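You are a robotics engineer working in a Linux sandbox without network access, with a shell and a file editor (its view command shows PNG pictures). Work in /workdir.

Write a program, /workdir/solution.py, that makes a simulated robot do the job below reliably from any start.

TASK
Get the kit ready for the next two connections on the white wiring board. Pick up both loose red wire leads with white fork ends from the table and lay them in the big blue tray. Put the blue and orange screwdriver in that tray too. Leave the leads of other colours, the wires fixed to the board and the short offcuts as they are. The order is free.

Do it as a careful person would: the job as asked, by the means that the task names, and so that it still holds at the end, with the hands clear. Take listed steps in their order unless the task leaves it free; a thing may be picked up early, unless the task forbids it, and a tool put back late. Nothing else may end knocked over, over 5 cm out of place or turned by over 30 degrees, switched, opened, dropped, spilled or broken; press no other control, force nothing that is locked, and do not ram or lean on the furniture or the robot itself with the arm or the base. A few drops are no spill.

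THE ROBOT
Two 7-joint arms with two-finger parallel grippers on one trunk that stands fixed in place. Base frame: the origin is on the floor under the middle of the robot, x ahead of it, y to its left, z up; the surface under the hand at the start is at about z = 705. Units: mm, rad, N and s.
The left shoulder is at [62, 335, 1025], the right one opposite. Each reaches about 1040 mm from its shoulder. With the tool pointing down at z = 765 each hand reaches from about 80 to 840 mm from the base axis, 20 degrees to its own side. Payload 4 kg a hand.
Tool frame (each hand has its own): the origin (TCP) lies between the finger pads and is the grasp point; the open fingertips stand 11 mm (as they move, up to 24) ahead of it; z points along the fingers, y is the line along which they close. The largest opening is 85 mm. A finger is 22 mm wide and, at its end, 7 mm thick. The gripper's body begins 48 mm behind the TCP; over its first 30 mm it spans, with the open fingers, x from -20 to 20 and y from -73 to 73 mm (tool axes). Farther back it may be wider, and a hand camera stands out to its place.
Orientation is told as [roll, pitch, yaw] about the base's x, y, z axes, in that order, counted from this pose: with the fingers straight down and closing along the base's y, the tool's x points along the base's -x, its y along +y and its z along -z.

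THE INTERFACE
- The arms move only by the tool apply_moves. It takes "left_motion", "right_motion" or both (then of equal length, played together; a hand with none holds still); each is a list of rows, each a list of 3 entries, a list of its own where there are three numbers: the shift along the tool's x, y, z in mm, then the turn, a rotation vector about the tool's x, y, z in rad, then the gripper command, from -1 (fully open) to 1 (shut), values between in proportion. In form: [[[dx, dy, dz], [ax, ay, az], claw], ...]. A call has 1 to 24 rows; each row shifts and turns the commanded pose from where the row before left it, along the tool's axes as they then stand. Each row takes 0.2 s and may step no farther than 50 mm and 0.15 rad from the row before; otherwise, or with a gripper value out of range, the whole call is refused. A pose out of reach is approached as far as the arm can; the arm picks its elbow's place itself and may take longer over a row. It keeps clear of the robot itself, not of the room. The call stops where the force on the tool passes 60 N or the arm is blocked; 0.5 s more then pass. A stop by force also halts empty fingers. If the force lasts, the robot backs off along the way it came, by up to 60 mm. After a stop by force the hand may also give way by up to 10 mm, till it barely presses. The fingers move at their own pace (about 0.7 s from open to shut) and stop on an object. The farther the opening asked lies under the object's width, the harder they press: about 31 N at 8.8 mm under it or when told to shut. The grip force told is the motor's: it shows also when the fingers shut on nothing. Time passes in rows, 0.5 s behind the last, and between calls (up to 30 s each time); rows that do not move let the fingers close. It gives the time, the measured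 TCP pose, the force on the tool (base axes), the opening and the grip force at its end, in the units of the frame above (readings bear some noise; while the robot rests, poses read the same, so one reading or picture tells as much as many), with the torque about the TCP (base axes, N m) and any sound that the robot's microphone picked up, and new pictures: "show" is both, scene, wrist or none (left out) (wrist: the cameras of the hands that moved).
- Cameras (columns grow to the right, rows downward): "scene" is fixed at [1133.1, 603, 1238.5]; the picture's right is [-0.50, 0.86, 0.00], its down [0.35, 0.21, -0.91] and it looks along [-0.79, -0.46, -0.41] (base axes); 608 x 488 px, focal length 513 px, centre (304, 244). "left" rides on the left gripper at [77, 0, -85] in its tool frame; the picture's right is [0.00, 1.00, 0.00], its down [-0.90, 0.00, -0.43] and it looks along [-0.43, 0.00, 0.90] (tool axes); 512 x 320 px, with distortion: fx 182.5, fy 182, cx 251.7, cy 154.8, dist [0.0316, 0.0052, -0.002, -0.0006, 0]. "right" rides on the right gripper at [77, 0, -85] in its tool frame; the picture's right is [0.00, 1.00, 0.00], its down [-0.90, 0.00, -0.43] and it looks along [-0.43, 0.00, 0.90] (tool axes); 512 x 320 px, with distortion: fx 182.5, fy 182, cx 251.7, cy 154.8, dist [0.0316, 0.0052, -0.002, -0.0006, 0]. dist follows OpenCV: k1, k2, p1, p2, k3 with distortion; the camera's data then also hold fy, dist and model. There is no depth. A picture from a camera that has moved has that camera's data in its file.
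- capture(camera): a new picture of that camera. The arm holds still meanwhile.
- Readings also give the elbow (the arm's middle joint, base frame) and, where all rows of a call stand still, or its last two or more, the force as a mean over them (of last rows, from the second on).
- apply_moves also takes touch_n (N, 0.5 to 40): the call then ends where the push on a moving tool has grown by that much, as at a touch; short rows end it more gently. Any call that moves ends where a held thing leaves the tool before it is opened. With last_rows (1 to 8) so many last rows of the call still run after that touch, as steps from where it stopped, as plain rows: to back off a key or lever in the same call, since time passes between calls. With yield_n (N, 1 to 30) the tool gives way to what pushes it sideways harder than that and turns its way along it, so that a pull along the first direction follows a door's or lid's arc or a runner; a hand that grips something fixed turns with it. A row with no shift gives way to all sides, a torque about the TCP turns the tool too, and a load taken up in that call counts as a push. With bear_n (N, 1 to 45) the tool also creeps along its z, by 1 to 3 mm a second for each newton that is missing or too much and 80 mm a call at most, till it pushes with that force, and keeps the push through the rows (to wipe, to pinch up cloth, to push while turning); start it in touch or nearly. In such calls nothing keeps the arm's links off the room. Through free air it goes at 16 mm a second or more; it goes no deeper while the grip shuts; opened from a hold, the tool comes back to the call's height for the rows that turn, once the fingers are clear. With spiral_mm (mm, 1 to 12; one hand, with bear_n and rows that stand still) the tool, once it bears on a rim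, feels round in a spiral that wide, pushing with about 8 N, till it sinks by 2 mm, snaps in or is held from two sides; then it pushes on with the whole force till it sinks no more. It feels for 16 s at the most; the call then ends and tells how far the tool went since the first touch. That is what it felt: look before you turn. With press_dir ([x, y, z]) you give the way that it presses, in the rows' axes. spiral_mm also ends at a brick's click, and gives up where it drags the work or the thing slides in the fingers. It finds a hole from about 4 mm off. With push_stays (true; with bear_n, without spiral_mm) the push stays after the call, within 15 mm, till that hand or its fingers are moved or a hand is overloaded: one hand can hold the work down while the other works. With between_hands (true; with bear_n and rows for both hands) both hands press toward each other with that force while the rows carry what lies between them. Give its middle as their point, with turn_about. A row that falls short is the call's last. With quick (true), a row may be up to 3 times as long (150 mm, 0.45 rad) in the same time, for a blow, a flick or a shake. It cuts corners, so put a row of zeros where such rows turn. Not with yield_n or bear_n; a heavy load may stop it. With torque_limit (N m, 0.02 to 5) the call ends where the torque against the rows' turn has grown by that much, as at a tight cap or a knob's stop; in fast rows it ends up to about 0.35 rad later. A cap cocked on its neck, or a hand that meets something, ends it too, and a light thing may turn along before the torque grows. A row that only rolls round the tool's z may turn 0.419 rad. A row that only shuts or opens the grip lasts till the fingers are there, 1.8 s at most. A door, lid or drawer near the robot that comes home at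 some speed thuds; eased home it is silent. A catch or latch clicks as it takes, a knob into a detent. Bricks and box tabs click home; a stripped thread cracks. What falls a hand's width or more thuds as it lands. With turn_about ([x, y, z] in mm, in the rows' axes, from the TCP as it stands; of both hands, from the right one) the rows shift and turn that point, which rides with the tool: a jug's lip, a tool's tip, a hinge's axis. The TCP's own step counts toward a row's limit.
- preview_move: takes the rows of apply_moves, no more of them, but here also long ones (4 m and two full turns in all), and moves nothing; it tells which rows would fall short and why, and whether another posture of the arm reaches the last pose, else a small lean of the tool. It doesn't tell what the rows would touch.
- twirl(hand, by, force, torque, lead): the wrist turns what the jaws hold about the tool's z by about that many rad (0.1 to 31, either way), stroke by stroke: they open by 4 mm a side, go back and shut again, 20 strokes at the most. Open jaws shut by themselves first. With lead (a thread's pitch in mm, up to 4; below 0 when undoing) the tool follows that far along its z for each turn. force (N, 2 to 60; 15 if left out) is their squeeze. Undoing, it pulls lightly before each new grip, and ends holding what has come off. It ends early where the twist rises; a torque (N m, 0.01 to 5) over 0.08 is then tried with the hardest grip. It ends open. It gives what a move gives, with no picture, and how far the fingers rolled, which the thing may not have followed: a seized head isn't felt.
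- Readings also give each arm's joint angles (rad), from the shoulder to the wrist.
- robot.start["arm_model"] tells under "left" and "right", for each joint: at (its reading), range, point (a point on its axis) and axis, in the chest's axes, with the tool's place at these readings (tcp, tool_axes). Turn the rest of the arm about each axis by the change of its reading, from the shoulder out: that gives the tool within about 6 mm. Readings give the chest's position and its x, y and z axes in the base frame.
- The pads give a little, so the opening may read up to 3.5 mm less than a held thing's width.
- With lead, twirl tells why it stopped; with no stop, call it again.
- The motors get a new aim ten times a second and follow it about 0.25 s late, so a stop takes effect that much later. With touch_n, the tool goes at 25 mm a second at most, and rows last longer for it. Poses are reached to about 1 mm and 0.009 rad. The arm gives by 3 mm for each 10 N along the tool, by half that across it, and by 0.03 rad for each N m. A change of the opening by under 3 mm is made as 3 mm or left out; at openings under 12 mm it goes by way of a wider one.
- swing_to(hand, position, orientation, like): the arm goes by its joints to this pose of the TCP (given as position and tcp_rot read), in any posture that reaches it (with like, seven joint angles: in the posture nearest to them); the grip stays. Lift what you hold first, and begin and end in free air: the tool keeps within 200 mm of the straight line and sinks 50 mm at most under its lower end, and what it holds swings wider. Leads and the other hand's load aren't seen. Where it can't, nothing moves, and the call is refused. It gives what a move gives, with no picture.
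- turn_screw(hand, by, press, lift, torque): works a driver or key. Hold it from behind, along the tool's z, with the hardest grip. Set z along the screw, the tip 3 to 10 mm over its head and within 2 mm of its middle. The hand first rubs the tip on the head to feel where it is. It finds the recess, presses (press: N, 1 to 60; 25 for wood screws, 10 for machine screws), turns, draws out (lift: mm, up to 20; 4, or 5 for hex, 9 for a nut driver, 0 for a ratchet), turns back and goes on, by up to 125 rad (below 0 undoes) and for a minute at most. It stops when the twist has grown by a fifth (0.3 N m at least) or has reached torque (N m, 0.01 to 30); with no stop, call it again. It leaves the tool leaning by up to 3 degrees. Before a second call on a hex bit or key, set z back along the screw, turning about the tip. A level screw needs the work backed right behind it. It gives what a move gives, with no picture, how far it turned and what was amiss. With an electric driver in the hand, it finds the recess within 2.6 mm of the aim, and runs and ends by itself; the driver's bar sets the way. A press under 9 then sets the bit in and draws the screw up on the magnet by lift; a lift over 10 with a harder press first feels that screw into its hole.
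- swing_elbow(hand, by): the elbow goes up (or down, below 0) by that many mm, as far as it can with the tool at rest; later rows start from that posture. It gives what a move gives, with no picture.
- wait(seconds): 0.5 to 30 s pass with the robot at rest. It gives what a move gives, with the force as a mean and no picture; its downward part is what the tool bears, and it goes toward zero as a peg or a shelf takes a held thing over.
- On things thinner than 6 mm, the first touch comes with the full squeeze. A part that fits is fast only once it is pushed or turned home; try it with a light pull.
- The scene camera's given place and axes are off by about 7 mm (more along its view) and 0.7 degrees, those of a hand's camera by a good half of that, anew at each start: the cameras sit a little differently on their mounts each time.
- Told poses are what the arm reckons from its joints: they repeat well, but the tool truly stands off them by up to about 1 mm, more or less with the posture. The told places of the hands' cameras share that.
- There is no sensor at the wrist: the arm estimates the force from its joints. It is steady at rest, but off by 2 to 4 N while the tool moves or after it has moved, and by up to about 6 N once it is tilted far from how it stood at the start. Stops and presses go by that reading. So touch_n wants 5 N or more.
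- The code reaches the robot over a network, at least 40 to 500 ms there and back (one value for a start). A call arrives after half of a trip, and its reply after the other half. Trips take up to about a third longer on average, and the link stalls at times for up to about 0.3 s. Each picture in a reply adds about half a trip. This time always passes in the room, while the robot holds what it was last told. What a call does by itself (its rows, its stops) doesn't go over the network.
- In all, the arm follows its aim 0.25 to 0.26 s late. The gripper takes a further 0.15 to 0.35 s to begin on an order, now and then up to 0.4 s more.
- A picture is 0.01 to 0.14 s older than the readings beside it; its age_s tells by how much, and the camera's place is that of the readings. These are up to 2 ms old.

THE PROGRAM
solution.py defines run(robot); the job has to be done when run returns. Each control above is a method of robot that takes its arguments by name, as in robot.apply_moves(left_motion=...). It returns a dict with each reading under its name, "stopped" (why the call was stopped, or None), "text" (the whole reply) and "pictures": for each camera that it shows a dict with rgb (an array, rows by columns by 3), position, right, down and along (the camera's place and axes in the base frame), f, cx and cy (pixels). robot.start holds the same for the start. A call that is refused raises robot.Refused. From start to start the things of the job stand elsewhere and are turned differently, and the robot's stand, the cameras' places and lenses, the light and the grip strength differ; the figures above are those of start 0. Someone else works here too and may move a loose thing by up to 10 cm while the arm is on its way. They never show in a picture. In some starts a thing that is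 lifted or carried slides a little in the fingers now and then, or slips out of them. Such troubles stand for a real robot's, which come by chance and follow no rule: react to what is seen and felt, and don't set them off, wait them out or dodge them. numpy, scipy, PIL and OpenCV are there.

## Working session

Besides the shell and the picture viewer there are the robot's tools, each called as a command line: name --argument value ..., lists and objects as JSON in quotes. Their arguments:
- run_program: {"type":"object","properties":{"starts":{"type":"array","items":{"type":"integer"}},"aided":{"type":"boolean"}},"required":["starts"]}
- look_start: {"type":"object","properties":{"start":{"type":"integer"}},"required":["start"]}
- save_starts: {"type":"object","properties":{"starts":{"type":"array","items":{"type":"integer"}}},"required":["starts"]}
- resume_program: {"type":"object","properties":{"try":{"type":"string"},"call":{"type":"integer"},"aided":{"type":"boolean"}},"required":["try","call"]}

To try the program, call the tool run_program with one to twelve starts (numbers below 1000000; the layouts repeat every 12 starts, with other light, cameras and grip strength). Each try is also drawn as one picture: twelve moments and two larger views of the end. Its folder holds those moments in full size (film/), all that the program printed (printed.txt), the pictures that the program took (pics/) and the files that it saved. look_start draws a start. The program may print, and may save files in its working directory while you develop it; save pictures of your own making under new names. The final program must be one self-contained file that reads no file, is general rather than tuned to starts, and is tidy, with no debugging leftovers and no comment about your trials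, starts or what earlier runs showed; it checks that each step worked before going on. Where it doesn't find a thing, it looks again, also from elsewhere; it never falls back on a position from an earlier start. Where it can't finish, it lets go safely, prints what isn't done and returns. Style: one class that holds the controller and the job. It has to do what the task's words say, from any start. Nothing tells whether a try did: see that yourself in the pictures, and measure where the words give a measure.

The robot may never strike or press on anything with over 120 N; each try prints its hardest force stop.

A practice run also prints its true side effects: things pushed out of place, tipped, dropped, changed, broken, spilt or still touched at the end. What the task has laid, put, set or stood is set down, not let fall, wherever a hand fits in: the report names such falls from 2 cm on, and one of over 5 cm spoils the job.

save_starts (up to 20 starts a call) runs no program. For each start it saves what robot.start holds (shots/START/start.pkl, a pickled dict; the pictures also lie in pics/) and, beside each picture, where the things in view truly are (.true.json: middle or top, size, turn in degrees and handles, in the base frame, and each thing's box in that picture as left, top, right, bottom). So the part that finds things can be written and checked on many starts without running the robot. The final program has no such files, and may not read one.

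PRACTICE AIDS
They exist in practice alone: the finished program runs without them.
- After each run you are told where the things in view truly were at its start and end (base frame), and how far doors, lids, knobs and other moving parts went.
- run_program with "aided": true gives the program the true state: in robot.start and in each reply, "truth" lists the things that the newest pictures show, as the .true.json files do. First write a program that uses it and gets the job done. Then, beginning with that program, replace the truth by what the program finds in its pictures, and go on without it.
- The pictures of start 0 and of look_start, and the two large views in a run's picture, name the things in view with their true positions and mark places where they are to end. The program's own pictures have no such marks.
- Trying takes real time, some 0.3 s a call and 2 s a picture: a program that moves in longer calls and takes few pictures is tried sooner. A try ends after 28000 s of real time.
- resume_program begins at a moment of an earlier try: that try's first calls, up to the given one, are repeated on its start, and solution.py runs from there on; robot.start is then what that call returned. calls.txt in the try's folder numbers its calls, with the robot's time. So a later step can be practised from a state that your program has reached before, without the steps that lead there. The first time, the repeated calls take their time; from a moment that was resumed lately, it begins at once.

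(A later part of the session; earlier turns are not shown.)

```bash
cd /workdir && cat src/c_find.py
```

```text
# ---------------------------------------------------------- finding things

def channels(rgb):
    return cv2.split(cv2.GaussianBlur(rgb.astype(np.float32), (0, 0), 0.7))


def tray_blue(rgb):
    r, g, b = channels(rgb)
    return (b - r > 0.2 * b + 6) & (g - r > 0.24 * (b - r)) & (g - r < 0.85 * (b - r))


def handle_blue(rgb):
    r, g, b = channels(rgb)
    return (b - g > 0.2 * b + 5) & (b - r > 0.15 * b) & (g - r < 0.24 * (b - r))


def handle_orange(rgb, saturation):
    r, g, b = channels(rgb)
    return (r - b > saturation * r + 8) & (g - b > 0.12 * (r - b))


def redness(rgb):
    """How red each pixel is; orange, yellow, beige and blue give nothing."""
    r, g, b = channels(rgb)
    return np.maximum(r - g - 2.5 * np.maximum(g - b - 0.05 * r, 0), 0)


def blobs(mask, least):
    """The connected parts of a mask that have so many pixels, largest first."""
    total, labels, stats, _ = cv2.connectedComponentsWithStats(mask.astype(np.uint8))
    sizes = stats[:, cv2.CC_STAT_AREA]
    for label in sorted(range(1, total), key=lambda label: -sizes[label]):
        if sizes[label] >= least:
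            yield labels == label


def disc(radius):
    size = 2 * int(round(radius)) + 1
    return cv2.getStructuringElement(cv2.MORPH_ELLIPSE, (size, size))


def grow(mask, radius):
    return cv2.dilate(mask.astype(np.uint8), disc(radius)) > 0


def opened(mask, radius):
    return cv2.morphologyEx(mask.astype(np.uint8), cv2.MORPH_OPEN, disc(radius)) > 0


def closed(mask, radius):
    return cv2.morphologyEx(mask.astype(np.uint8), cv2.MORPH_CLOSE, disc(radius)) > 0


def tray_depth(tray, xy, corner=12.0):
    """How far inside the outline of the tray (x, y, yaw) these places lie."""
    local = (np.asarray(xy)[..., :2] - tray[:2]) @ turn(tray[2])
    return corner - box_distance(local, TRAY_SIZE / 2 - corner)


def tray_silhouette(view, table):
    """The big blue patch of a picture, and its edge cast on levels from foot to rim."""
    hull = np.zeros_like(view.free)
    blue = tray_blue(view.rgb)
    patch = next(blobs(grow(blue, 3) | closed(blue, 14) & (view.free == 0), 1500), None)
    if patch is not None:
        r, _, b = channels(view.rgb)
        blue = opened(blue & patch & (b - r > 0.4 * cv2.dilate(b - r, disc(3))), 3)
        if blue.any():
            cv2.fillConvexPoly(hull, cv2.convexHull(cv2.findNonZero(blue.astype(np.uint8))), 255)
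            edge = blue & grow(~blue, 1) & grow(hull == 0, 3)
            pixels = np.argwhere(edge & ndimage.binary_erosion(view.free, iterations=4))[::2, ::-1]
            if len(pixels):
                return hull, np.stack([on_plane(view, pixels, table + height)
                                       for height in np.linspace(0, TRAY_HEIGHT, 4)])
    return hull, np.zeros((4, 0, 2))


def find_tray(views, table):
    """The tray's (x, y, yaw), or None unless these views show three of its sides."""
    step, votes, outlines = 6.0, 0, []
    for view in views:
        hull, outline = tray_silhouette(view, table)
        top = top_view(SimpleNamespace(**{**vars(view), "rgb": hull}), WORK_AREA,
                       table + TRAY_HEIGHT, step)
        votes = votes + np.where(top.rgb > 127, 1.0, -1.0) * top.seen
        outlines.append(outline)
    outline = np.concatenate(outlines, axis=1)
    if outline.shape[1] < 40:
        return None
    offsets = np.moveaxis(np.mgrid[-30:31, -30:31], 0, -1) * step
    guesses = []
    for yaw in np.radians(np.arange(0, 180, 4)):
        shape = (tray_depth(np.array([0, 0, yaw]), offsets) > 0).astype(float)
        score = cv2.filter2D(votes, -1, shape, borderType=cv2.BORDER_CONSTANT)
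        guesses.append((score.max(), *top.xy.reshape(-1, 2)[score.argmax()], yaw))

    def misfit(state):
        """State is the tray's pose and by how much blur swells its outline."""
        return np.r_[tray_depth(state, outline).max(axis=0) + state[3], state[3] - TRAY_SWELL]

    fit = least_squares(misfit, [*max(guesses)[1:], TRAY_SWELL],
                        loss="cauchy", f_scale=3.0, x_scale=[1, 1, 0.01, 1])
    tray, swell, fitting = fit.x[:3], fit.x[3], np.abs(fit.fun[:-1]) < 7
    local = (outline[-1, fitting] - tray[:2]) @ turn(tray[2])
    sides = sum(np.sum((sign * local[:, axis] > TRAY_SIZE[axis] / 2 - 7)
                       & (np.abs(local[:, 1 - axis]) < TRAY_SIZE[1 - axis] / 2 - 15)) >= 8
                for axis, sign in product((0, 1), (1, -1)))
    return tray if sides >= 3 and fitting.mean() > 0.7 and abs(swell - TRAY_SWELL) < 8 else None


def shows_tray_at(view, tray, table):
    """Whether the part of the tray that this view shows bears out this pose."""
    outline = tray_silhouette(view, table)[1]
    fitting = np.abs(tray_depth(tray, outline).max(axis=0) + TRAY_SWELL) < 7
    return len(fitting) > 30 and fitting.mean() > 0.85


def long_axis(points):
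    """The middle of a cloud of points, and the axes along and across it."""
    middle = points.mean(axis=0)
    return middle, turn(heading(np.linalg.svd(points - middle, full_matrices=False)[2][0]))


def find_drivers(view, area, floor):
    """Blue handles with two orange ends, which look pale in a bright picture."""
    top = top_view(view, area, floor + HANDLE_RADIUS - 1, 1.0)
    blue = closed(opened(handle_blue(top.rgb) & top.seen, 2), 4)
    drivers = []
    for sleeve in blobs(blue, 500):
        fits = [fit_driver(top, sleeve, saturation) for saturation in (0.45, 0.25, 0.03)]
        fits = [fit for fit in fits if fit is not None]
        if fits:
            drivers.append(max(fits, key=lambda fit: 1.0 if fit.whole else fit.score))
    return drivers


def fit_driver(top, sleeve, saturation):
    """The screwdriver that has this blue sleeve, with an outline from butt to tip; or None."""
    middle, frame = long_axis(top.xy[sleeve])
    aside = np.abs((top.xy - middle) @ frame[:, 1])
    near = top.seen & grow(sleeve, 24) & (aside < aside[sleeve].max() + 2)
    orange = opened(handle_orange(top.rgb, saturation) & near, 1)
    handle = next(blobs(opened(closed(sleeve | orange, 4), 4), 1200), None)
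    if handle is None:
        return None
    middle, frame = long_axis(top.xy[handle])
    along, across = ((top.xy[handle] - middle) @ frame).T
    length, half_way = np.ptp(along), (along.max() + along.min()) / 2
    ends = [np.sum(orange[handle] & (sign * (along - half_way) > length / 4)) for sign in (1, -1)]
    if not (80 < length < 130 and 18 < np.ptp(across) < 55 and min(ends) > 60):
        return None
    centre = middle + half_way * frame[:, 0]
    forward = max(frame[:, 0], -frame[:, 0], key=lambda way: shaft_contrast(top, centre, way))
    line = centre + np.outer(np.arange(DRIVER_LENGTH + 1) - HANDLE_LENGTH / 2, forward)
    return SimpleNamespace(
        kind="screwdriver", centre=centre, forward=forward, outline=line, radius=HANDLE_RADIUS,
        amount=1.0, whole=length > 97 and top.seen[grow(handle, 4)].all(),
        score=1 - abs(length - HANDLE_LENGTH) / HANDLE_LENGTH)


def shaft_contrast(top, centre, way):
    """How plainly a thin rod leaves the handle in this direction."""
    best = 0.0
    for bend in np.linspace(-0.07, 0.07, 11):
        frame = turn(heading(way) + bend)
        local = np.stack(np.meshgrid(np.arange(60, 116), (-6, 0, 6)), axis=-1)
        left, middle, right = np.stack([sample(top, colour, centre + local @ frame.T)
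                                        for colour in cv2.split(top.rgb)], axis=-1)
        ridge = np.maximum(middle - np.maximum(left, right), 0).max(axis=1)
        groove = np.maximum(np.minimum(left, right) - middle, 0).max(axis=1)
        best = max(best, np.percentile(ridge + groove / 2, 35))
    return best


def resample(curve, step=1.0):
    """The curve with its points evenly spaced."""
    run = np.r_[0, np.cumsum(np.linalg.norm(np.diff(curve, axis=0), axis=1))]
    marks = np.linspace(0, run[-1], max(2, int(round(run[-1] / step)) + 1))
    return np.column_stack([np.interp(marks, run, column) for column in curve.T])


def centre_line(top, mask, strength):
    """The longest way through a thin blob, along its ridge, in steps of 1 mm."""
    xy, weight = top.xy[mask], strength[mask] + 1.0
    tree = cKDTree(xy)
    a, b = tree.query_pairs(1.5 * top.step, output_type="ndarray").T
    length = np.linalg.norm(xy[a] - xy[b], axis=1)
    graph = sparse.csr_matrix((length, (a, b)), shape=(len(xy),) * 2)
    start = dijkstra(graph, directed=False, indices=0).argmax()
    distance, previous = dijkstra(graph, directed=False, indices=start, return_predecessors=True)
    way = [distance.argmax()]
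    while way[-1] != start:
        way.append(previous[way[-1]])
    line = resample(xy[way], 2.0)
    for radius in (7.0, 4.0, 3.0):
        line = np.array([np.average(xy[near], axis=0, weights=weight[near]) if near else point
                         for point, near in zip(line, tree.query_ball_point(line, radius))])
    return resample(ndimage.gaussian_filter1d(line, 0.8, axis=0, mode="nearest"))


def fork_end(top, white, wire):
    """The white sleeve and fork beyond the last point of a wire, and how plain it is."""
    course = heading(wire[-1] - wire[-8])
    bends = np.linspace(-0.9, 0.9, 25)
    rays = wire[-1] + np.arange(5, 19)[:, None, None] * unit(course + bends).T
    scores = sample(top, white, rays).mean(axis=0)
    best = np.argmax(scores * (1 - 0.25 * bends ** 2))
    return wire[-1] + np.outer(np.arange(1, 35), unit(course + bends[best])), scores[best]


def find_leads(view, area, floor, step):
    """Thin red wires with a white end, as if they lay on this floor."""
    top = top_view(view, area, floor + WIRE_HEIGHT, step)
    red = redness(top.rgb) * top.seen
    broad = cv2.morphologyEx(red, cv2.MORPH_OPEN, disc(5 / step))
    sleeve = opened(handle_blue(top.rgb), 6 / step)
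    collar = opened(handle_orange(top.rgb, 0.1) & grow(sleeve, 26 / step), 4 / step)
    thin = np.where(grow((broad > 45) | collar, 5 / step) | grow(sleeve, 7 / step), 0, red - broad)
    mask = closed((thin > 10) & (thin > 0.4 * cv2.dilate(thin, disc(4 / step))), 2 / step)
    pale = top.rgb.min(axis=2)
    ground = cv2.morphologyEx(pale, cv2.MORPH_OPEN, disc(8 / step))
    white = (pale - ground) / (270.0 - ground)
    cluttered = (top.rgb.max(axis=2) > 170) & ~tray_blue(top.rgb)
    leads = []
    for blob in blobs(grow(mask, 2 / step), 200 / step ** 2):
        wire = centre_line(top, blob, thin * mask)
        on_wire = cKDTree(wire).query(top.xy[blob & mask])[0] < 7
        width = on_wire.sum() * step ** 2 / len(wire)
        saturation = np.median(sample(top, thin / (top.rgb[..., 0] + 20.0), wire))
        if not (30 < len(wire) < 220 and width < 9 and saturation > 0.1):
            continue
        (head, head_white), (tail, tail_white) = (fork_end(top, white, wire[::way]) for way in (-1, 1))
        ends = int(head_white > 0.28) + int(tail_white > 0.28)
        clutter = cluttered[grow(blob, 16 / step) & ~grow(blob, 3 / step)].mean()
        if ends:
            leads.append(SimpleNamespace(
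                kind="lead", wire=wire, centre=wire.mean(axis=0),
                outline=np.vstack([head[::-1], wire, tail]), radius=WIRE_HEIGHT,
                amount=len(wire) / on_wire.mean() / WIRE_LENGTH,
                whole=ends == 2 and 60 < len(wire) < 135,
                score=min(len(wire) / 75, 1) * min(saturation / 0.25, 1) * ends / 2 * (1 - clutter)))
    return leads


def find_things(view, area, floor, step=1.0):
    """The screwdrivers and the leads in view; a handle's stripes are not taken for a lead."""
    drivers, leads = find_drivers(view, area, floor), find_leads(view, area, floor, step)
    for driver in drivers:
        handle = cKDTree(driver.outline[:int(HANDLE_LENGTH)])
        leads = [lead for lead in leads if np.mean(handle.query(lead.wire)[0] < HANDLE_RADIUS + 3) < 0.7]
    return drivers + leads


def count(things):
    """How many things these are; a lead may show in pieces, and two may show as one."""
    return int(sum(thing.amount for thing in things) + 0.5)


def wire_shift(view, wire, floor):
    """How far a wire shows from where it was seen before; None if it has left."""
    top = top_view(view, around(wire.mean(axis=0), 80), floor + WIRE_HEIGHT, 0.5)
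    visible = wire[sample(top, ~grow(~top.seen, 4), wire) > 0.9]
    if len(visible) < 15:
        return None
    shifts = np.array(list(product(np.arange(-6, 6.1, 0.5), repeat=2)))
    red = sample(top, redness(top.rgb), visible + shifts[:, None])
    best = np.argmax(red.mean(axis=1) * (1 - 0.02 * np.linalg.norm(shifts, axis=1)))
    return shifts[best] if np.mean(red[best] > 20) > 0.6 else None
```

```bash
cd /workdir && cat src/c_plan.py; cat dbg.py src/dbg.py 2>/dev/null; cat dev.py ed.py lg.sh show.py t8.py
```

```text
# ---------------------------------------------------------------- planning

def neighbours(view, thing, tray, floor):
    """Places near a thing that others take up, the tray aside: all, and the bulky ones."""
    top = top_view(view, around(thing.centre, 170), floor + WIRE_HEIGHT, 1.0)
    r, g, b = channels(top.rgb)
    own = np.isfinite(cKDTree(thing.outline).query(top.xy, distance_upper_bound=thing.radius + 2.5)[0])
    pale = np.minimum(np.minimum(r, g), b)
    white = (pale > 165) & (np.abs(r - b) < 0.15 * pale)
    white = cv2.morphologyEx((white & ~own).astype(np.uint8), cv2.MORPH_OPEN, np.ones((3, 3))) > 0
    coloured = ((b - r > 0.25 * b + 15) | (r - b > 0.45 * r + 20)) & ~own
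    coloured &= ~(tray_blue(top.rgb) & (tray_depth(tray, top.xy) > -25))
    bulky = opened(white & top.seen, 6) & (tray_depth(tray, top.xy) < -10)
    places = [top.xy[(white | coloured) & top.seen]]
    # A sleeve goes on as a fork and as a wire, which may be as dark as the table.
    for sleeve in blobs(white & top.seen & ~grow(bulky, 4), 40):
        middle, frame = long_axis(top.xy[sleeve])
        if 12 < np.ptp(top.xy[sleeve] @ frame[:, 0]) < 40:
            places.append(middle + list(product(range(-24, 25, 2), (-2, 2))) @ frame.T)
    return np.vstack(places), top.xy[bulky]


def rim_conflict(tray, xy, line, opening):
    """By how much fingers lowered here would come too near the tray's wall."""
    half = np.array([FINGER_WIDTH / 2, opening / 2 + FINGER_THICKNESS])
    depth = tray_depth(tray, xy + (half * list(product((-1, 0, 1), repeat=2))) @ turn(line).T)
    return max(0.0, 6 - max(depth.min() - 3, -depth.max()))


def plan_driver_grip(driver, tray, failures):
    """Where and with which opening the fingers best take the screwdriver's handle."""
    line, options = heading(driver.forward), []
    for along, opening in product(range(-36, 41, 4), (52.0, 44.0, 37.0)):
        xy = driver.centre + along * driver.forward
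        cost = (0.2 * abs(along + 8) + 0.2 * (52 - opening) + 2 * rim_conflict(tray, xy, line, opening)
                + sum(3 * (np.linalg.norm(xy - place) < 10) for place in failures))
        options.append(SimpleNamespace(cost=cost, xy=xy, line=line, opening=opening))
    return min(options, key=lambda option: option.cost)


def plan_lead_grip(lead, others, bulky, tray, failures):
    """Where, along which line and with which opening the fingers best take a lead."""
    wire, half = lead.wire, int(FINGER_WIDTH / 2)
    run = np.arange(len(lead.outline)) - (len(lead.outline) - len(wire)) // 2
    others, bulky = (points[cKDTree(wire).query(points)[0] < 55] for points in (others, bulky[::3]))
    options = []
    for i, opening in product(range(half - 4, len(wire) - half + 4, 2), (22.0, 15.0)):
        piece = lead.outline[np.abs(run - i) <= half]
        line = heading(piece[-1] - piece[0])
        frame = turn(line)
        across = (piece - wire[i]) @ frame[:, 1]
        xy = wire[i] + frame[:, 1] * (across.max() + across.min()) / 2
        jaws = np.array([half, opening / 2])
        fingers = jaws + [0, FINGER_THICKNESS]

        def lack(points, box, wanted):
            return wanted - box_distance((points - xy) @ frame, box).min(initial=wanted)

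        cost = (0.1 * abs(i - len(wire) / 2) + 2.5 * np.ptp(across) + 3 * (opening < 20)
                + 4 * lack(others, jaws, 4) + lack(others, fingers, 4)
                + lack(lead.outline[np.abs(run - i) > 24], fingers, 4)
                + 0.3 * lack(bulky, fingers, 18) + 4 * rim_conflict(tray, xy, line, opening)
                + sum(6 * (np.linalg.norm(xy - place) < 10) for place in failures))
        options.append(SimpleNamespace(cost=cost, xy=xy, line=line, opening=opening))
    return min(options, key=lambda option: option.cost)


def plan_way(load, start, goal, bulky):
    """A point to pass and a height that keep a carried thing off bulky ones."""
    if len(bulky) == 0:
        return start, CARRY_HEIGHT
    tree, options = cKDTree(bulky), []
    for via in [start] + [start + 90 * unit(angle) for angle in np.arange(12) * np.pi / 6]:
        way = resample(np.array([start, via, goal]), 8.0)
        gaps = tree.query(way[:, None] + load.outline[::6] @ turn(load.yaw).T)[0].min(axis=1)
        if gaps.min() >= min(gaps[0] - 2, load.radius + 20):
            options.append((len(way), via))
    if not options:
        return start, CLEAR_HEIGHT
    return min(options, key=lambda option: option[0])[1], CARRY_HEIGHT


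def plan_places(load, tray, contents, yaw):
    """Places in the tray for a hand at this yaw, and how badly each suits its load."""
    local = np.array(list(product(range(-120, 121, 6), range(-72, 73, 6))))
    places = tray[:2] + local @ turn(tray[2]).T
    fingers = np.array(list(product((-1, 1), (-1, 0, 1)))) * [
        FINGER_WIDTH / 2, load.release / 2 + FINGER_THICKNESS]
    shape = np.vstack([load.outline[::6], load.outline[-1:], fingers])
    radius = np.r_[np.full(len(shape) - len(fingers), load.radius), np.zeros(len(fingers))]
    points = places[:, None] + shape @ turn(yaw).T
    cost = 3 * np.maximum(0, 22 - (tray_depth(tray, points) - radius).min(axis=1))
    for thing in contents:
        gap = (cKDTree(thing.outline).query(points)[0] - radius - thing.radius).min(axis=1)
        cost += 1.5 * np.maximum(0, 20 - gap)
    # Leave room for the rest: the screwdriver along a side, each lead toward an end.
    spread = ((points - tray[:2]) @ turn(tray[2]))[..., 1 if load.kind == "screwdriver" else 0]
    return places, cost - 0.4 * np.maximum(spread.min(axis=1), -spread.max(axis=1))




import pickle as _pk, time as _tm, functools as _ft
def _fmt(v):
    if isinstance(v,np.ndarray): return str(np.round(v,2).tolist()) if v.size<9 else f'<{v.shape}>'
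    if isinstance(v,(float,np.floating)): return f'{v:.2f}'
    if isinstance(v,SimpleNamespace): return '{'+' '.join(f'{k}={_fmt(x)}' for k,x in vars(v).items() if k in('kind','centre','score','whole','amount','cost','xy','line','opening') and 'rgb' not in vars(v))+'}'
    if isinstance(v,(list,tuple)): return '['+','.join(map(_fmt,v))+']'
    return str(v)
def run(robot):
    log=open('log.txt','w'); k=KitPacker(robot); views=[]; depth=[0]
    def wrap(name,f,enter):
        def g(*a,**kw):
            head=f"{k.state['time_s']:6.1f} {'  '*depth[0]}{name} {_fmt(a)} {_fmt(list(kw.items())) if kw else ''}"
            if enter: print(head,file=log,flush=True)
            depth[0]+=1
            try: r=f(*a,**kw)
            except Exception as e: print(head,'RAISED',e,file=log,flush=True); raise
            finally: depth[0]-=1
            if name=='look': views.append((k.state['time_s'],a[0],r)); head+=f' #{len(views)-1}'
            if name=='take_note' and len(a[0])>1: views.extend((k.state['time_s'],'survey',v) for v in a[0])
            h=a[0] if a and isinstance(a[0],str) and a[0] in SIDE else None
            if not enter: print(head,'->',_fmt(r),(f"tip {np.round(k.tip(h),1).tolist()} w {k.width(h)} q {np.round(k.state[h+'_joint angles'],1).tolist()}" if h else ''),[l for l in k.state['text'].split('\n') if 'sound' in l or 'heard' in l] or '',file=log,flush=True)
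            return r
        return g
    for n in 'move to_height set_fingers look shift_of choose_place tray_has_stayed lacking'.split(): setattr(k,n,wrap(n,getattr(k,n),False))
    for n in 'fetch inspect pick place look_in_tray free_hand survey take_note'.split(): setattr(k,n,wrap(n,getattr(k,n),True))
    G=KitPacker.run.__globals__
    for n in 'calibrate find_tray find_things plan_lead_grip plan_driver_grip plan_way'.split(): G[n]=wrap(n,G[n],False)
    if 'hook' in G: hook(k)
    try: k.run()
    finally:
        _pk.dump((views,k.arms,k.tray,k.contents),open('views.pkl','wb')); log.close()
import glob,pickle,time
exec(''.join(open(f).read() for f in sorted(glob.glob('/workdir/src/[a-c]_*.py'))))
def old(run):
    log,tr=pickle.load(open(f'/workdir/runs/{run}/log.pkl','rb'))
    return [SimpleNamespace(hand=h,tag=tag,picture=p,position=np.array(st[h+'_position']),axes=Rotation.from_euler('xyz',st[h+'_tcp_rot']).as_matrix()@DOWN,opening=st[h+'_gripper_width']) for h,tag,p,st in log],tr
def sheet(ims,cols,sc=1.0,out='/workdir/v/m.png'):
    H=max(i.shape[0] for i in ims);W=max(i.shape[1] for i in ims)
    ims=[np.pad(i,((0,H-i.shape[0]),(0,W-i.shape[1]),(0,0))) for i in ims]
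    while len(ims)%cols: ims.append(ims[0]*0)
    m=np.vstack([np.hstack(ims[i:i+cols]) for i in range(0,len(ims),cols)])[:,:,::-1]
    cv2.imwrite(out,cv2.resize(m,None,fx=sc,fy=sc,interpolation=cv2.INTER_AREA if sc<1 else cv2.INTER_CUBIC))

def load(run):
    return pickle.load(open(f'/workdir/runs/{run}/views.pkl','rb'))
def sub(f,a,b):
    f='/workdir/src/'+f
    s=open(f).read(); assert s.count(a)==1,(f,a,s.count(a)); open(f,'w').write(s.replace(a,b))
def span(f,a,b,new):
    f='/workdir/src/'+f
    s=open(f).read(); assert s.count(a)==1,(f,a,s.count(a)); i=s.index(a); j=s.index(b,i+1) if b else len(s)
    open(f,'w').write(s[:i]+new+s[j:])
# brief log
grep -v -E "lacking|choose_place|plan_way|survey|take_note" /workdir/runs/$1/log.txt | sed -E 's/ q \[[^]]*\]//; s/\{\},\[\[[^]]*\],\[[^]]*\]\],//; s/ \[\[speed,[0-9.]*\]\]//; s/\[\[speed,12.00\],\[feel,6.00\]\]/FEEL/; s/kind=//g; s/-> None //; s/amount=/a/g; s/whole=/w/g; s/score=/s/g; s/centre=//g; s/  +/ /g' | awk -v a=$2 -v b=$3 '$1>=a && $1<=b' | cut -c1-${4:-170}
# python3 show.py cols run:i,j,k ...   views with tray silhouette and things
from dev import *
import sys
ims=[]
for arg in sys.argv[2:]:
    run,idx=arg.split(':'); views,arms,tray,cont=load(run)
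    for i in eval('['+idx+']'):
        v=views[i][2]; hull,o=tray_silhouette(v,705)
        im=v.rgb.copy()
        if tray is not None and o.shape[1]:
            for p,d in zip(project(v,at_height(o[0],705)),np.abs(tray_depth(tray,o).max(axis=0))): cv2.circle(im,(int(p[0]),int(p[1])),1,(255,255,0) if d<8 else (255,0,0))
        for t in find_things(v,WORK_AREA,705):
            p=project(v,at_height(t.outline[::5],708))
            for q in p: cv2.circle(im,(int(q[0]),int(q[1])),0,(0,255,0))
            cv2.putText(im,f'{t.score:.2f}',(int(p[0][0]),int(p[0][1])),0,0.4,(0,255,0))
        cv2.putText(im,f'{run} #{i}',(2,12),0,0.45,(0,255,0)); ims.append(im)
sheet(ims,int(sys.argv[1]),1.0)
from dev import *
import os,sys,re
from multiprocessing import Pool
TR={0:(407,-83,157),1:(328,-34,80),2:(413,-258,176),3:(495,0,-86),4:(547,-121,-77),5:(523,46,-97),6:(508,22,-110),7:(418,-15,73),8:(485,-41,163),9:(426,70,104),10:(394,-94,91),11:(529,-77,155)}
def job(run):
    views,arms,tray,cont=load(run); out=[]
    T=np.array(TR[int(run.split('start')[1])%12],float); T[2]=np.radians(T[2])
    rim=T[:2]+np.array([p for p in product(np.linspace(-140,140,9),np.linspace(-95,95,7)) if abs(p[0])==140 or abs(p[1])==95])@turn(T[2]).T
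    for i,(t,c,v) in enumerate(views[:40]):
        if c=='scene': continue
        if run<'012': v.rgb=white_balanced({'rgb':v.rgb})['rgb']
        p=project(v,at_height(rim,735)); vis=ndimage.map_coordinates(v.free,p.T[::-1],order=0).mean()
        if vis<0.3: continue
        z=arms[c].seen_table if c in arms else arms['right' if t<50 else 'left'].seen_table
        tr=find_tray([v],z)
        d=np.linalg.norm(v.origin-at_height(T,705))
        out.append((run,i,round(vis,2),int(d),None if tr is None else (round(float(np.linalg.norm(tr[:2]-T[:2])),1),round(np.degrees(abs(nearest_angle(tr[2]-T[2],0,np.pi))),1))))
    return out
R=sum(Pool(2).map(job,[r for r in sorted(os.listdir('runs')) if '006'<=r<'013']),[])
E=np.array([r[4] for r in R if r[4]]); print(len(R),len(E),np.percentile(E,[50,90,99,100],axis=0))
print([r[:4] for r in R if r[4] is None and r[2]>0.85]); print([r for r in R if r[4] and r[4][0]>9])
```

```bash
cd /workdir && cat src/d_ctl.py
```

```text
# -------------------------------------------------- the controller and job

class KitPacker:
    """Drives both arms and does the job. A step that fails raises RuntimeError."""

    def __init__(self, robot):
        self.robot = robot
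        self.state = robot.start
        self.arms = {}
        for hand in SIDE:
            model = robot.start["arm_model"][hand]
            self.arms[hand] = SimpleNamespace(
                aim=self.measured_pose(hand, 0.0),    # commanded TCP, yaw and lean
                opening=FULL_OPENING,
                shoulder=np.add(model["point"][1], robot.start["chest position"]),
                half_turn=-np.pi * np.sign(model["axis"][6][2] * model["at"][6]),
                mount=np.zeros(6), surveyed=False, parked=False,
                seen_table=NOMINAL_TABLE, felt_table=NOMINAL_TABLE)
        self.tray = None
        self.contents = []        # what the last look into the tray showed
        self.sightings = []       # things seen outside it, not yet looked at closely
        self.failures = []        # places at which a grip has failed

    # Motion

    def measured(self, hand):
        turned = Rotation.from_euler("xyz", self.state[hand + "_tcp_rot"])
        return np.array(self.state[hand + "_position"], float), turned.as_matrix() @ DOWN

    def measured_pose(self, hand, near_yaw):
        position, axes = self.measured(hand)
        lean = Rotation.align_vectors([axes[:, 2]], [DOWN[:, 2]])[0]
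        yaw = nearest_angle(heading(lean.inv().apply(-axes[:, 0])), near_yaw, 2 * np.pi)
        return np.r_[position, yaw, lean.as_rotvec()]

    def tip(self, hand):
        """Where the tips of the shut fingers are."""
        position, axes = self.measured(hand)
        return position + axes[:, 2] * tip_reach(0)

    def height(self, hand):
        return self.tip(hand)[2] - self.arms[hand].felt_table

    def yaw(self, hand):
        return self.arms[hand].aim[3]

    def easy_yaw(self, hand, xy):
        """The yaw that leaves the last joint in the middle of its range."""
        arm = self.arms[hand]
        return heading(np.asarray(xy)[:2] - arm.shoulder[:2]) + arm.half_turn

    def reach_lean(self, hand, tip, yaw, tilt):
        """The lean for a tilt about the tool's y, with what it takes to reach this point."""
        lean = tilt * at_height(unit(yaw + np.pi / 2), 0)
        lever = WRIST_TO_TCP + tip_reach(0)
        span = tip - tool_axes(yaw, lean)[:, 2] * lever - self.arms[hand].shoulder
        radius = np.hypot(*span[:2])
        limits = np.sqrt(np.maximum(np.square(REACH) - span[2] ** 2, 240 ** 2))
        outward = np.arcsin(np.clip((radius - np.clip(radius, *limits)) / lever, -0.5, 0.6))
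        return lean + outward * at_height(unit(heading(span) - np.pi / 2), 0)

    def drive(self, hand, end, speed, feel=None):
        """One straight move to a pose. With feel it ends at so hard a touch, and tells if it did."""
        arm = self.arms[hand]
        start, way = arm.aim, end - arm.aim
        swing = np.hypot(way[3], np.linalg.norm(way[4:]))
        steps = int(max(np.linalg.norm(way[:3]) / (0.2 * speed), swing / 0.125)) + 1
        shares = np.ones(steps) if feel else np.r_[0.4, np.ones(steps - 1), 0.45, 0.15]
        stages = start + np.outer(np.r_[0, np.cumsum(shares)] / steps, way)
        axes = [tool_axes(stage[3], stage[4:]) for stage in stages]
        rows = [[(axes[i].T @ (stages[i + 1] - stages[i])[:3]).tolist(),
                 Rotation.from_matrix(axes[i].T @ axes[i + 1]).as_rotvec().tolist(),
                 self.claw(hand)] for i in range(len(shares))]
        options = {"touch_n": feel} if feel else {}
        for first in range(0, len(rows), 24):
            options[hand + "_motion"] = rows[first:first + 24]
            self.state = self.robot.apply_moves(**options)
            if self.state["stopped"]:
                break
        arm.parked = False
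        stopped = self.state["stopped"]
        reached = self.measured_pose(hand, stages[min(first + 12, len(rows)), 3])
        if stopped and feel and "as much as was asked" in stopped:
            arm.aim = np.r_[end[:2], reached[2], end[3:]]
            return True
        miss = np.abs(reached - end)
        astray = stopped or miss[:3].max() > 3 or miss[3:].max() > 0.018
        arm.aim = reached if astray else end + 0.2 * (reached - end)
        if stopped:
            raise RuntimeError(stopped)
        return False

    def move(self, hand, xy, height, yaw=None, tilt=0.0, speed=220.0):
        """Bring the fingertips to a point in free air."""
        yaw = self.yaw(hand) if yaw is None else yaw
        tip = at_height(xy, self.arms[hand].felt_table + height)
        lean = self.reach_lean(hand, tip, yaw, tilt)
        end = np.r_[tip - tool_axes(yaw, lean)[:, 2] * tip_reach(0), yaw, lean]
        for tolerance in (3, 10):
            self.drive(hand, end, speed)
            if np.linalg.norm(self.tip(hand) - tip) < tolerance:
                return
        raise RuntimeError(f"the {hand} hand does not reach {np.round(tip)}")

    def to_height(self, hand, height, speed=100.0, feel=None):
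        """Go straight up or down."""
        arm = self.arms[hand]
        end = arm.aim.copy()
        end[2] = arm.felt_table + height - tool_axes(end[3], end[4:])[2, 2] * tip_reach(0)
        return self.drive(hand, end, speed, feel)

    def touch_down(self, hand):
        """Lower the hand gently till it touches, and give its height there."""
        if not self.to_height(hand, -18, speed=12.0, feel=TOUCH_FORCE):
            raise RuntimeError("nothing is felt under the hand")
        return self.height(hand)

    def rise(self, hand):
        if self.height(hand) < CLEAR_HEIGHT - 15:
            self.move(hand, self.tip(hand), CLEAR_HEIGHT, speed=150.0)

    def claw(self, hand):
        return 1 - 2 * self.arms[hand].opening / FULL_OPENING

    def set_fingers(self, hand, opening):
        self.arms[hand].opening = opening
        row = [[0, 0, 0], [0, 0, 0], self.claw(hand)]
        self.state = self.robot.apply_moves(**{hand + "_motion": [row]})

    def width(self, hand):
        return self.state[hand + "_gripper_width"]

    def park(self, hand):
        """Take a hand out to its own side, with its camera toward the table's middle."""
        if not self.arms[hand].parked:
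            xy = (400.0, 580.0 * SIDE[hand])
            yaw = nearest_angle(-SIDE[hand] * np.pi / 2, self.easy_yaw(hand, xy), 2 * np.pi)
            self.rise(hand)
            self.move(hand, xy, 270, yaw, tilt=-0.4)
            self.arms[hand].parked = True

    def use(self, hand):
        """Make way for this hand, and calibrate it if that is still to do."""
        self.park(OTHER[hand])
        if not self.arms[hand].surveyed:
            self.survey(hand)
        return hand

    def hand_for(self, xy):
        """The hand that best reaches both this place and the tray."""
        def stretch(hand):
            shoulder = self.arms[hand].shoulder[:2]
            to_tray = 0 if self.tray is None else np.linalg.norm(self.tray[:2] - shoulder) - 130
            return max(np.linalg.norm(xy - shoulder), to_tray)
        return min(SIDE, key=stretch)

    # Looking

    def picture(self, camera):
        return white_balanced(self.robot.capture(camera=camera)["pictures"][camera])

    def shoot(self, hand):
        position, axes = self.measured(hand)
        return SimpleNamespace(picture=self.picture(hand), position=position, axes=axes,
                               opening=self.width(hand), holding=self.arms[hand].opening == 0)

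    def look(self, camera):
        if camera in SIDE:
            return hand_view(self.shoot(camera), self.arms[camera].mount)
        return make_view(self.picture(camera))

    def look_down(self, hand, xy, height, yaws=None, tilt=0.2):
        """A view from this height straight above a place, at the handiest of these yaws."""
        arm, easy = self.arms[hand], self.easy_yaw(hand, xy)
        if yaws is None:
            yaws = np.clip(self.yaw(hand) + np.arange(-8, 9) * 0.4, easy - 1.7, easy + 1.7)
        options = []
        for yaw in yaws:
            tip = eye = at_height(xy, arm.felt_table + height)
            for _ in range(4):
                lean = self.reach_lean(hand, tip, yaw, tilt)
                tip = eye + tool_axes(yaw, lean) @ ([0, 0, tip_reach(0)] - CAMERA_PLACE)
            strain = np.linalg.norm(lean[:2] - tilt * unit(yaw + np.pi / 2))
            options.append((25 * strain + abs(yaw - self.yaw(hand)), yaw, tip))
        _, yaw, tip = min(options, key=lambda option: option[0])
        self.rise(hand)
        if arm.opening > 0:
            arm.opening = FULL_OPENING
        self.move(hand, tip, tip[2] - arm.felt_table, yaw, tilt)
        return self.look(hand)

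    def survey(self, hand):
        """Look over this hand's half of the table, and calibrate its camera by that."""
        arm, shots = self.arms[hand], []
        for poses in (SURVEY_POSES, SPARE_POSES):
            for x, y, height, twist, tilt in poses:
                xy = (x, y * SIDE[hand])
                self.move(hand, xy, height, self.easy_yaw(hand, xy) - np.sign(arm.half_turn) * twist, tilt)
                shots.append(self.shoot(hand))
            mount, table, support = calibrate(shots)
            if support >= 120:
                break
        if support >= 25:
            arm.mount, arm.seen_table, arm.felt_table = mount, table, table
        arm.surveyed = True
        self.take_note([hand_view(shot, arm.mount) for shot in shots], arm.seen_table)

    def take_note(self, views, table):
        """Keep in mind where these views show the tray and the things outside it."""
        tray = find_tray(views, table)
        if tray is not None:
            self.tray = tray
        for view in views:
            self.sightings += [thing for thing in find_things(view, WORK_AREA, table)
                               if thing.score > DOUBTFUL and not self.in_tray(thing)]

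    def in_tray(self, thing):
        return self.tray is not None and tray_depth(self.tray, thing.outline).min() > -2

    def look_in_tray(self, hand, expected):
        """Find the tray afresh and what lies in it; look again while too few things show."""
        table, looks = self.arms[hand].seen_table, []
        for height, aside in ((260, 0), (380, 0), (270, 45), (270, -45)):
            xy = self.tray[:2] + aside * unit(self.tray[2] + np.pi / 2)
            across = nearest_angle(self.tray[2] + np.pi / 2, self.easy_yaw(hand, xy), np.pi)
            view = self.look_down(hand, xy, height, across + np.array([-0.3, 0, 0.3]))
            tray = find_tray([view], table)
            if tray is None:
                continue
            shift, self.tray = np.linalg.norm(tray[:2] - self.tray[:2]), tray
            things = find_things(view, around(tray, 260), table + 2, 0.8)
            self.sightings += [thing for thing in things if thing.whole and not self.in_tray(thing)]
            looks.append([thing for thing in things if self.in_tray(thing)])
            if shift < 30 and count(looks[-1]) >= expected:
                break
        if not looks:
            self.tray = None
            raise RuntimeError("the tray is not where it was")
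        self.contents = max(reversed(looks), key=count)

    def lacking(self, kind):
        """How many things of this kind the tray still lacks."""
        return max(0, KIT[kind] - count(thing for thing in self.contents if thing.kind == kind))

    def search(self):
        """Look from one new place after another.

        Before each, gives the least score of the sightings that are worth a close look by then.
        """
        for hand in ("right", "left"):
            if not self.arms[hand].surveyed:
                yield SURE
                self.use(hand)
        yield SURE
        self.take_note([self.look("scene")], self.arms["right"].felt_table)
        for xy in np.array(SEARCH_PLACES, float):
            yield SURE
            hand = self.use("left" if xy[1] > 0 else "right")
            self.take_note([self.look_down(hand, xy, 320)], self.arms[hand].seen_table)
        yield DOUBTFUL

    def trust(self, thing):
        """A sighting's score, lessened by each try that has failed at its place."""
        failures = sum(np.linalg.norm(thing.centre - place) < 45 for place in self.failures)
        return thing.score * max(0.4, 0.8 ** failures)

    def locate(self, kind):
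        """A hand, its close view and the thing in it, for a thing not yet in the tray."""
        for least in self.search():
            while self.tray is not None:
                best = max((thing for thing in self.sightings if thing.kind == kind),
                           key=self.trust, default=None)
                if best is None or self.trust(best) < least:
                    break
                hand = self.use(self.hand_for(best.centre))
                self.forget(kind, best.centre)
                found = self.inspect(hand, kind, best.centre)
                if found:
                    self.forget(kind, found[1].centre)
                    return hand, *found
        return None

    def forget(self, kind, xy):
        self.sightings = [thing for thing in self.sightings
                          if thing.kind != kind or np.linalg.norm(thing.centre - xy) > 45]

    def inspect(self, hand, kind, xy):
        """Get a thing near this place right under the camera; give the view and the thing."""
        wide, looked_wide, half_seen = False, False, False
        yaws = None
        for _ in range(6):
            view = self.look_down(hand, xy, 360 if wide else 215, yaws)
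            things = find_things(view, around(xy, 230), self.arms[hand].seen_table, 0.7)
            things = [thing for thing in things
                      if thing.kind == kind and thing.score > DOUBTFUL and not self.in_tray(thing)]
            if not things and looked_wide:
                return None
            if not things:
                wide = looked_wide = True
                continue
            thing = max(things, key=lambda thing: self.trust(thing) - np.linalg.norm(thing.centre - xy) / 400)
            centred = not wide and np.linalg.norm(thing.centre - xy) < 20
            if centred and (thing.whole or half_seen and thing.score > 0.4 and thing.amount > 0.7):
                return view, thing
            if centred and half_seen:
                return None
            xy, wide, yaws = thing.centre, False, None
            if centred:
                half_seen = True
                yaws = [nearest_angle(self.yaw(hand) + np.pi / 2, self.easy_yaw(hand, xy), np.pi)]
        return None

    # Handling

    def pick(self, hand, view, thing):
        """Grip a thing and lift it. Gives the load, with its outline in the hand's axes."""
        arm, is_lead = self.arms[hand], thing.kind == "lead"
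        others, bulky = neighbours(view, thing, self.tray, arm.seen_table)
        grip = (plan_lead_grip(thing, others, bulky, self.tray, self.failures) if is_lead
                else plan_driver_grip(thing, self.tray, self.failures))
        yaw = nearest_angle(grip.line, self.easy_yaw(hand, grip.xy), np.pi)
        arm.opening = grip.opening
        self.move(hand, grip.xy, CLEAR_HEIGHT - 10, yaw)
        self.shift_of(hand, thing)
        if self.to_height(hand, HOVER_HEIGHT, speed=24.0, feel=TOUCH_FORCE + 3):
            raise RuntimeError("something is in the hand's way")
        xy = grip.xy + self.shift_of(hand, thing)
        near_rim = (tray_depth(self.tray, thing.outline).max() > -10
                    or rim_conflict(self.tray, xy, yaw, grip.opening) > 0)
        self.move(hand, xy, HOVER_HEIGHT, speed=60.0)
        height = self.touch_down(hand)
        short = tip_reach(0) - tip_reach(grip.opening)
        if not near_rim:
            if height + short > 12:
                raise RuntimeError("the fingers did not get down to the table")
            arm.felt_table += height + short
        if not is_lead:
            self.to_height(hand, self.height(hand) + short + 2.5, speed=30.0)
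        self.set_fingers(hand, 0.0)
        low, high = (0.5, 6.5) if is_lead else (13, 34)
        if not low < self.width(hand) < high:
            self.set_fingers(hand, grip.opening)
            raise RuntimeError(f"the fingers did not shut on the {thing.kind}")
        self.to_height(hand, max(CARRY_HEIGHT, height + 20), speed=50.0)
        return SimpleNamespace(kind=thing.kind, outline=(thing.outline - grip.xy) @ turn(yaw),
                               radius=thing.radius, yaw=yaw, bulky=bulky, least_width=low,
                               release=18.0 if is_lead else 42.0)

    def shift_of(self, hand, thing):
        """Check from above that a thing lies where it was seen, and give the small correction."""
        view, table = self.look(hand), self.arms[hand].seen_table
        if thing.kind == "lead":
            depth = tray_depth(self.tray, thing.outline)
            draped = depth.min() < 0 < depth.max()
            shift = np.zeros(2) if draped else wire_shift(view, thing.wire, table)
        else:
            top = top_view(view, around(thing.centre, 60), table + HANDLE_RADIUS, 1.0)
            covered = sample(top, handle_blue(top.rgb) | handle_orange(top.rgb, 0.25), thing.outline[10:95])
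            shift = np.zeros(2) if covered.mean() > 0.6 else None
        if shift is None:
            raise RuntimeError(f"the {thing.kind} is no longer where it was")
        return shift

    def check_held(self, hand, load):
        if self.width(hand) < load.least_width:
            raise RuntimeError(f"the {load.kind} is no longer in the fingers")

    def choose_place(self, hand, load):
        """The best free place in the tray for this load, and the hand's yaw there."""
        easy, options = self.easy_yaw(hand, self.tray), []
        square = nearest_angle(self.tray[2], easy, np.pi / 18)
        for yaw in square + np.arange(-10, 11) * np.pi / 18:
            places, cost = plan_places(load, self.tray, self.contents, yaw)
            radius = np.linalg.norm(places - self.arms[hand].shoulder[:2], axis=1)
            cost += 0.2 * np.abs(radius - np.clip(radius, *REACH)) + 3 * abs(yaw - self.yaw(hand))
            cost += 0.02 * np.linalg.norm(places - self.tip(hand)[:2], axis=1)
            options.append((cost.min(), places[cost.argmin()], yaw))
        return min(options, key=lambda option: option[0])[1:]

    def tray_has_stayed(self, hand):
        """Check the tray with a load held over it. If it has moved, find it anew or forget it."""
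        table, views = self.arms[hand].seen_table, [self.look(hand)]
        if shows_tray_at(views[0], self.tray, table):
            return True
        before, tray = self.tray, None
        for camera in (OTHER[hand], "scene"):
            if tray is None:
                views.append(self.look(camera))
                tray = find_tray(views, table)
        if tray is None:
            tray = find_tray([views[0], self.look_down(hand, before, 340)], table)
        self.tray = tray
        if tray is None:
            return False
        twist = nearest_angle(tray[2] - before[2], 0, np.pi)
        for thing in self.contents:
            thing.outline = tray[:2] + (thing.outline - before[:2]) @ turn(twist).T
        return np.linalg.norm(tray[:2] - before[:2]) < 8 and abs(twist) < 0.05

    def place(self, hand, load):
        """Carry the load to the tray and set it down in there, or else take it back."""
        self.check_held(hand, load)
        start = self.tip(hand)[:2]
        via, height = plan_way(load, start, self.choose_place(hand, load)[0], load.bulky)
        if np.linalg.norm(via - start) > 1 or height > self.height(hand) + 10:
            self.move(hand, via, height, speed=120.0)
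        for tolerated_height in (16, 16, TRAY_HEIGHT, TRAY_HEIGHT):
            xy, yaw = self.choose_place(hand, load)
            self.move(hand, xy, height, yaw, speed=160.0)
            self.check_held(hand, load)
            if self.tray_has_stayed(hand):
                self.move(hand, xy, TRAY_HEIGHT + 5, yaw, speed=100.0)
                if self.touch_down(hand) < tolerated_height:
                    self.let_go(hand, load.release)
                    return
                self.contents.append(SimpleNamespace(kind="felt", amount=0, outline=[xy], radius=20))
                self.to_height(hand, height)
            elif self.tray is None:
                break
        self.rise(hand)
        self.move(hand, start, CLEAR_HEIGHT, load.yaw, speed=160.0)
        raise RuntimeError(f"no place in the tray was found for the {load.kind}")

    def let_go(self, hand, opening):
        """Open a hand that is in touch, and draw it out gently."""
        self.to_height(hand, self.height(hand) + 0.8)
        self.set_fingers(hand, opening)
        self.to_height(hand, self.height(hand) + 40, speed=50.0)

    def free_hand(self, hand):
        """After a mishap: set down whatever is still held, and get clear."""
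        if self.arms[hand].opening == 0 and self.width(hand) > 0.5:
            with suppress(RuntimeError):
                self.touch_down(hand)
        if self.arms[hand].opening == 0:
            self.set_fingers(hand, min(self.width(hand) + 15, FULL_OPENING))
        with suppress(RuntimeError):
            self.rise(hand)

    # The job

    def fetch(self, kind):
        """Try once to bring a thing of this kind to the tray. False if none is found."""
        found = self.locate(kind)
        if found is None:
            return False
        hand, view, thing = found
        expected, load = count(self.contents), None
        try:
            load = self.pick(hand, view, thing)
            self.place(hand, load)
            expected += 1
        except RuntimeError as trouble:
            print(f"Looking for the {kind} again: {trouble}")
            self.sightings.append(SimpleNamespace(kind=kind, centre=self.tip(hand)[:2], score=1.2))
            if load is None:
                self.failures.append(self.tip(hand)[:2])
            self.free_hand(hand)
        if self.tray is not None and tray_depth(self.tray, self.tip(hand)) > -120:
            self.look_in_tray(hand, expected)
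        return True

    def run(self):
        tries = {kind: number * TRIES_PER_THING for kind, number in KIT.items()}
        while kind := next((kind for kind in KIT if tries[kind] and self.lacking(kind)), None):
            tries[kind] -= 1
            try:
                if not self.fetch(kind):
                    tries[kind] = 0
            except (RuntimeError, self.robot.Refused) as trouble:
                print(f"Starting over with the {kind}: {trouble}")
                for hand in SIDE:
                    self.free_hand(hand)
        for hand in SIDE:
            with suppress(RuntimeError, self.robot.Refused):
                self.park(hand)
        missing = [f"{self.lacking(kind)} {kind}" for kind in KIT if self.lacking(kind)]
        print("Not done. Missing from the tray: " + ", ".join(missing) if missing
              else "Both red leads and the screwdriver lie in the tray.")


def run(robot):
    KitPacker(robot).run()
```

```bash
cd /workdir && bash lg.sh 008_start31 300 395 220; ls runs
```

```text
 301.1 to_height [left,45.00] -> False tip [303.5, 548.6, 751.0] w 2.3 
 303.2 place [left,{lead}] 
 303.2 move [left,[351.37, -50.28],45.00,4.08] tip [350.8, -50.2, 751.8] w 2.3 
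 309.1 look [left] #49 -> {} tip [350.8, -50.2, 751.8] w 2.3 
 309.1 look [right] #50 -> {} tip [398.6, -579.2, 974.5] w 85.1 
 309.1 find_tray [[{},{}],705.47] 
 309.1 look [scene] #51 -> {} 
 309.1 find_tray [[{},{},{}],705.47] 
 309.1 move [left,[350.84, -50.23, 751.82],105.00] tip [350.3, -49.6, 812.3] w 2.3 
 311.8 move [left,[386.28, -56.96, 923.91],218.19,4.07,0.20] tip [385.8, -56.7, 924.5] w 2.3 
 313.5 look [left] #52 -> {} tip [385.8, -56.7, 924.5] w 2.3 
 313.5 find_tray [[{},{}],705.47] 
 309.1 tray_has_stayed [left] -> False tip [385.8, -56.7, 924.5] w 2.3 
 313.5 move [left,[303.48, 548.56],105.00,4.29] tip [303.1, 548.8, 810.4] w 2.3 
 303.2 place [left,{lead}] RAISED no place in the tray was found for the lead
 319.0 free_hand [left] 
 319.0 to_height [left,-18] [[speed,12.00],[feel,True]] -> True tip [303.2, 549.1, 705.8] w 2.3 
 329.6 set_fingers [left,17.30] tip [303.2, 549.1, 706.0] w 16.7 
 330.9 move [left,[303.22, 549.13, 706.02],105.00] tip [303.9, 549.2, 810.2] w 16.7 
 332.8 fetch [lead] 
 332.8 look [scene] #53 -> {} 
 332.8 find_tray [[{}],705.22] 
 332.8 find_things [705.22] -> [{screwdriver [394.21, -62.38] a1.00 wTrue s0.99},{lead [256.6, 616.54] a0.42 wFalse s0.22},{lead [362.6, 67.2] a0.38 wFalse s0.21}] 
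 332.8 move [left,[637.89, 130.87, 903.91],198.19,4.29,0.20] tip [638.0, 130.6, 903.6] w 84.8 
 337.9 look [left] #54 -> {} tip [638.0, 130.6, 903.6] w 84.8 
 337.9 find_tray [[{}],705.47] 
 337.9 find_things [705.47] -> [{lead [448.24, -42.0] a0.61 wFalse s0.62}] 
 337.9 move [left,[377.88, 130.88, 903.91],198.19,4.29,0.20] tip [378.1, 131.0, 904.2] w 84.8 
 340.9 look [left] #55 -> {} tip [378.1, 131.0, 904.2] w 84.8 
 340.9 find_tray [[{}],705.47] 
 340.9 find_things [705.47] -> [] 
 340.9 move [left,[377.87, 470.88, 903.91],198.19,4.29,0.20] tip [377.9, 471.5, 903.2] w 84.8 
 344.4 look [left] #56 -> {} tip [377.9, 471.5, 903.2] w 84.8 
 344.4 find_tray [[{}],705.47] -> [763.7, 425.86, 3.02] 
 344.4 find_things [705.47] -> [{lead [304.68, 547.57] a1.00 wTrue s0.97}] 
 344.4 inspect [left,lead,[303.1, 548.76]] 
 344.4 move [left,[322.91, 498.66, 798.91],93.19,5.09,0.20] tip [322.4, 498.9, 798.6] w 84.8 
 347.8 look [left] #57 -> {} tip [322.4, 498.9, 798.6] w 84.8 
 347.8 find_things [705.47,0.70] -> [{lead [305.77, 546.9] a1.00 wTrue s0.97}] 
 347.8 pick [left,{},{lead [305.77, 546.9] a1.00 wTrue s0.97}] 
 347.8 plan_lead_grip [{lead [305.77, 546.9] a1.00 wTrue s0.97},<(577, 2)>,[],[763.7, 425.86, 3.02],[]] -> {cost=0.87 xy=[302.99, 547.97] line=1.16 opening=22.00} 
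 347.8 move [left,[302.99, 547.97],95.00,4.30] tip [303.9, 548.9, 800.2] w 21.6 
 350.8 move [left,[302.99, 547.97],45] tip [303.5, 548.0, 750.4] w 21.6 
 352.5 look [left] #58 -> {} tip [303.5, 548.0, 750.4] w 21.6 
 352.5 last_shift [left,{lead [305.77, 546.9] a1.00 wTrue s0.97}] -> [0.5, 0.0] tip [303.5, 548.0, 750.4] w 21.6 
 352.5 move [left,[303.49, 547.97],18] tip [304.2, 548.2, 723.5] w 21.6 
 354.5 to_height [left,-18] [[speed,12.00],[feel,True]] -> True tip [303.6, 548.2, 705.8] w 21.6 
 357.3 set_fingers [left,0.00] tip [303.6, 548.2, 705.9] w 2.3 
 358.8 to_height [left,45.00] -> False tip [303.4, 548.7, 750.6] w 2.3 
 360.8 place [left,{lead}] 
 360.8 move [left,[664.59, 455.96],45.00,4.59] tip [663.8, 458.5, 750.2] w 2.9 
 365.1 look [left] #59 -> {} tip [663.8, 458.5, 750.2] w 2.9 
 365.1 look [right] #60 -> {} tip [398.4, -579.1, 974.6] w 85.1 
 365.1 find_tray [[{},{}],705.47] 
 365.1 look [scene] #61 -> {} 
 365.1 find_tray [[{},{},{}],705.47] 
 365.1 move [left,[663.82, 458.46, 750.22],105.00] tip [664.2, 458.8, 810.4] w 2.3 
 368.0 move [left,[736.97, 379.08, 923.91],218.19,4.19,0.20] tip [737.9, 379.4, 924.5] w 2.3 
 369.9 look [left] #62 -> {} tip [737.9, 379.4, 924.5] w 2.3 
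 369.9 find_tray [[{},{}],705.47] 
 365.1 tray_has_stayed [left] -> False tip [737.9, 379.4, 924.5] w 2.3 
 369.9 move [left,[303.44, 548.68],105.00,4.30] tip [303.9, 549.1, 810.6] w 2.3 
 360.8 place [left,{lead}] RAISED no place in the tray was found for the lead
 374.4 free_hand [left] 
 374.4 to_height [left,-18] [[speed,12.00],[feel,True]] -> True tip [303.1, 550.4, 705.8] w 2.3 
 385.0 set_fingers [left,17.30] tip [303.8, 548.8, 706.0] w 16.7 
 386.3 move [left,[303.78, 548.76, 706.02],105.00] tip [304.0, 549.6, 811.2] w 16.7 
 388.2 fetch [lead] 
 388.2 look [scene] #63 -> {} 
 388.2 find_tray [[{}],705.22] 
 388.2 find_things [705.22] -> [{screwdriver [393.93, -61.97] a1.00 wTrue s0.99},{lead [369.06, 68.92] a0.55 wFalse s0.30}] 
 388.2 move [left,[638.4, 130.65, 903.91],198.19,4.30,0.20] tip [638.7, 131.3, 904.6] w 85.1 
 393.4 look [left] #64 -> {} tip [638.7, 131.3, 904.6] w 85.1 
 393.4 find_tray [[{}],705.47] 
 393.4 find_things [705.47] -> [{lead [447.48, -42.65] a0.71 wFalse s0.72}] 
 393.4 move [left,[378.41, 130.64, 903.91],198.19,4.30,0.20] tip [377.4, 131.0, 904.0] w 85.1 
002_start0
003_start11
003_start2
003_start3
003_start4
004_start11
004_start2
004_start3
004_start9
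005_start11
005_start3
006_start11
006_start2
007_start24
007_start25
007_start27
007_start28
007_start29
007_start30
008_start31
008_start32
008_start33
008_start34
008_start37
008_start40
012_start31
012_start45
012_start47
012_start74
012_start75
012_start76
013_start101
013_start102
013_start103
013_start104
013_start105
013_start106
013_start107
013_start31
```

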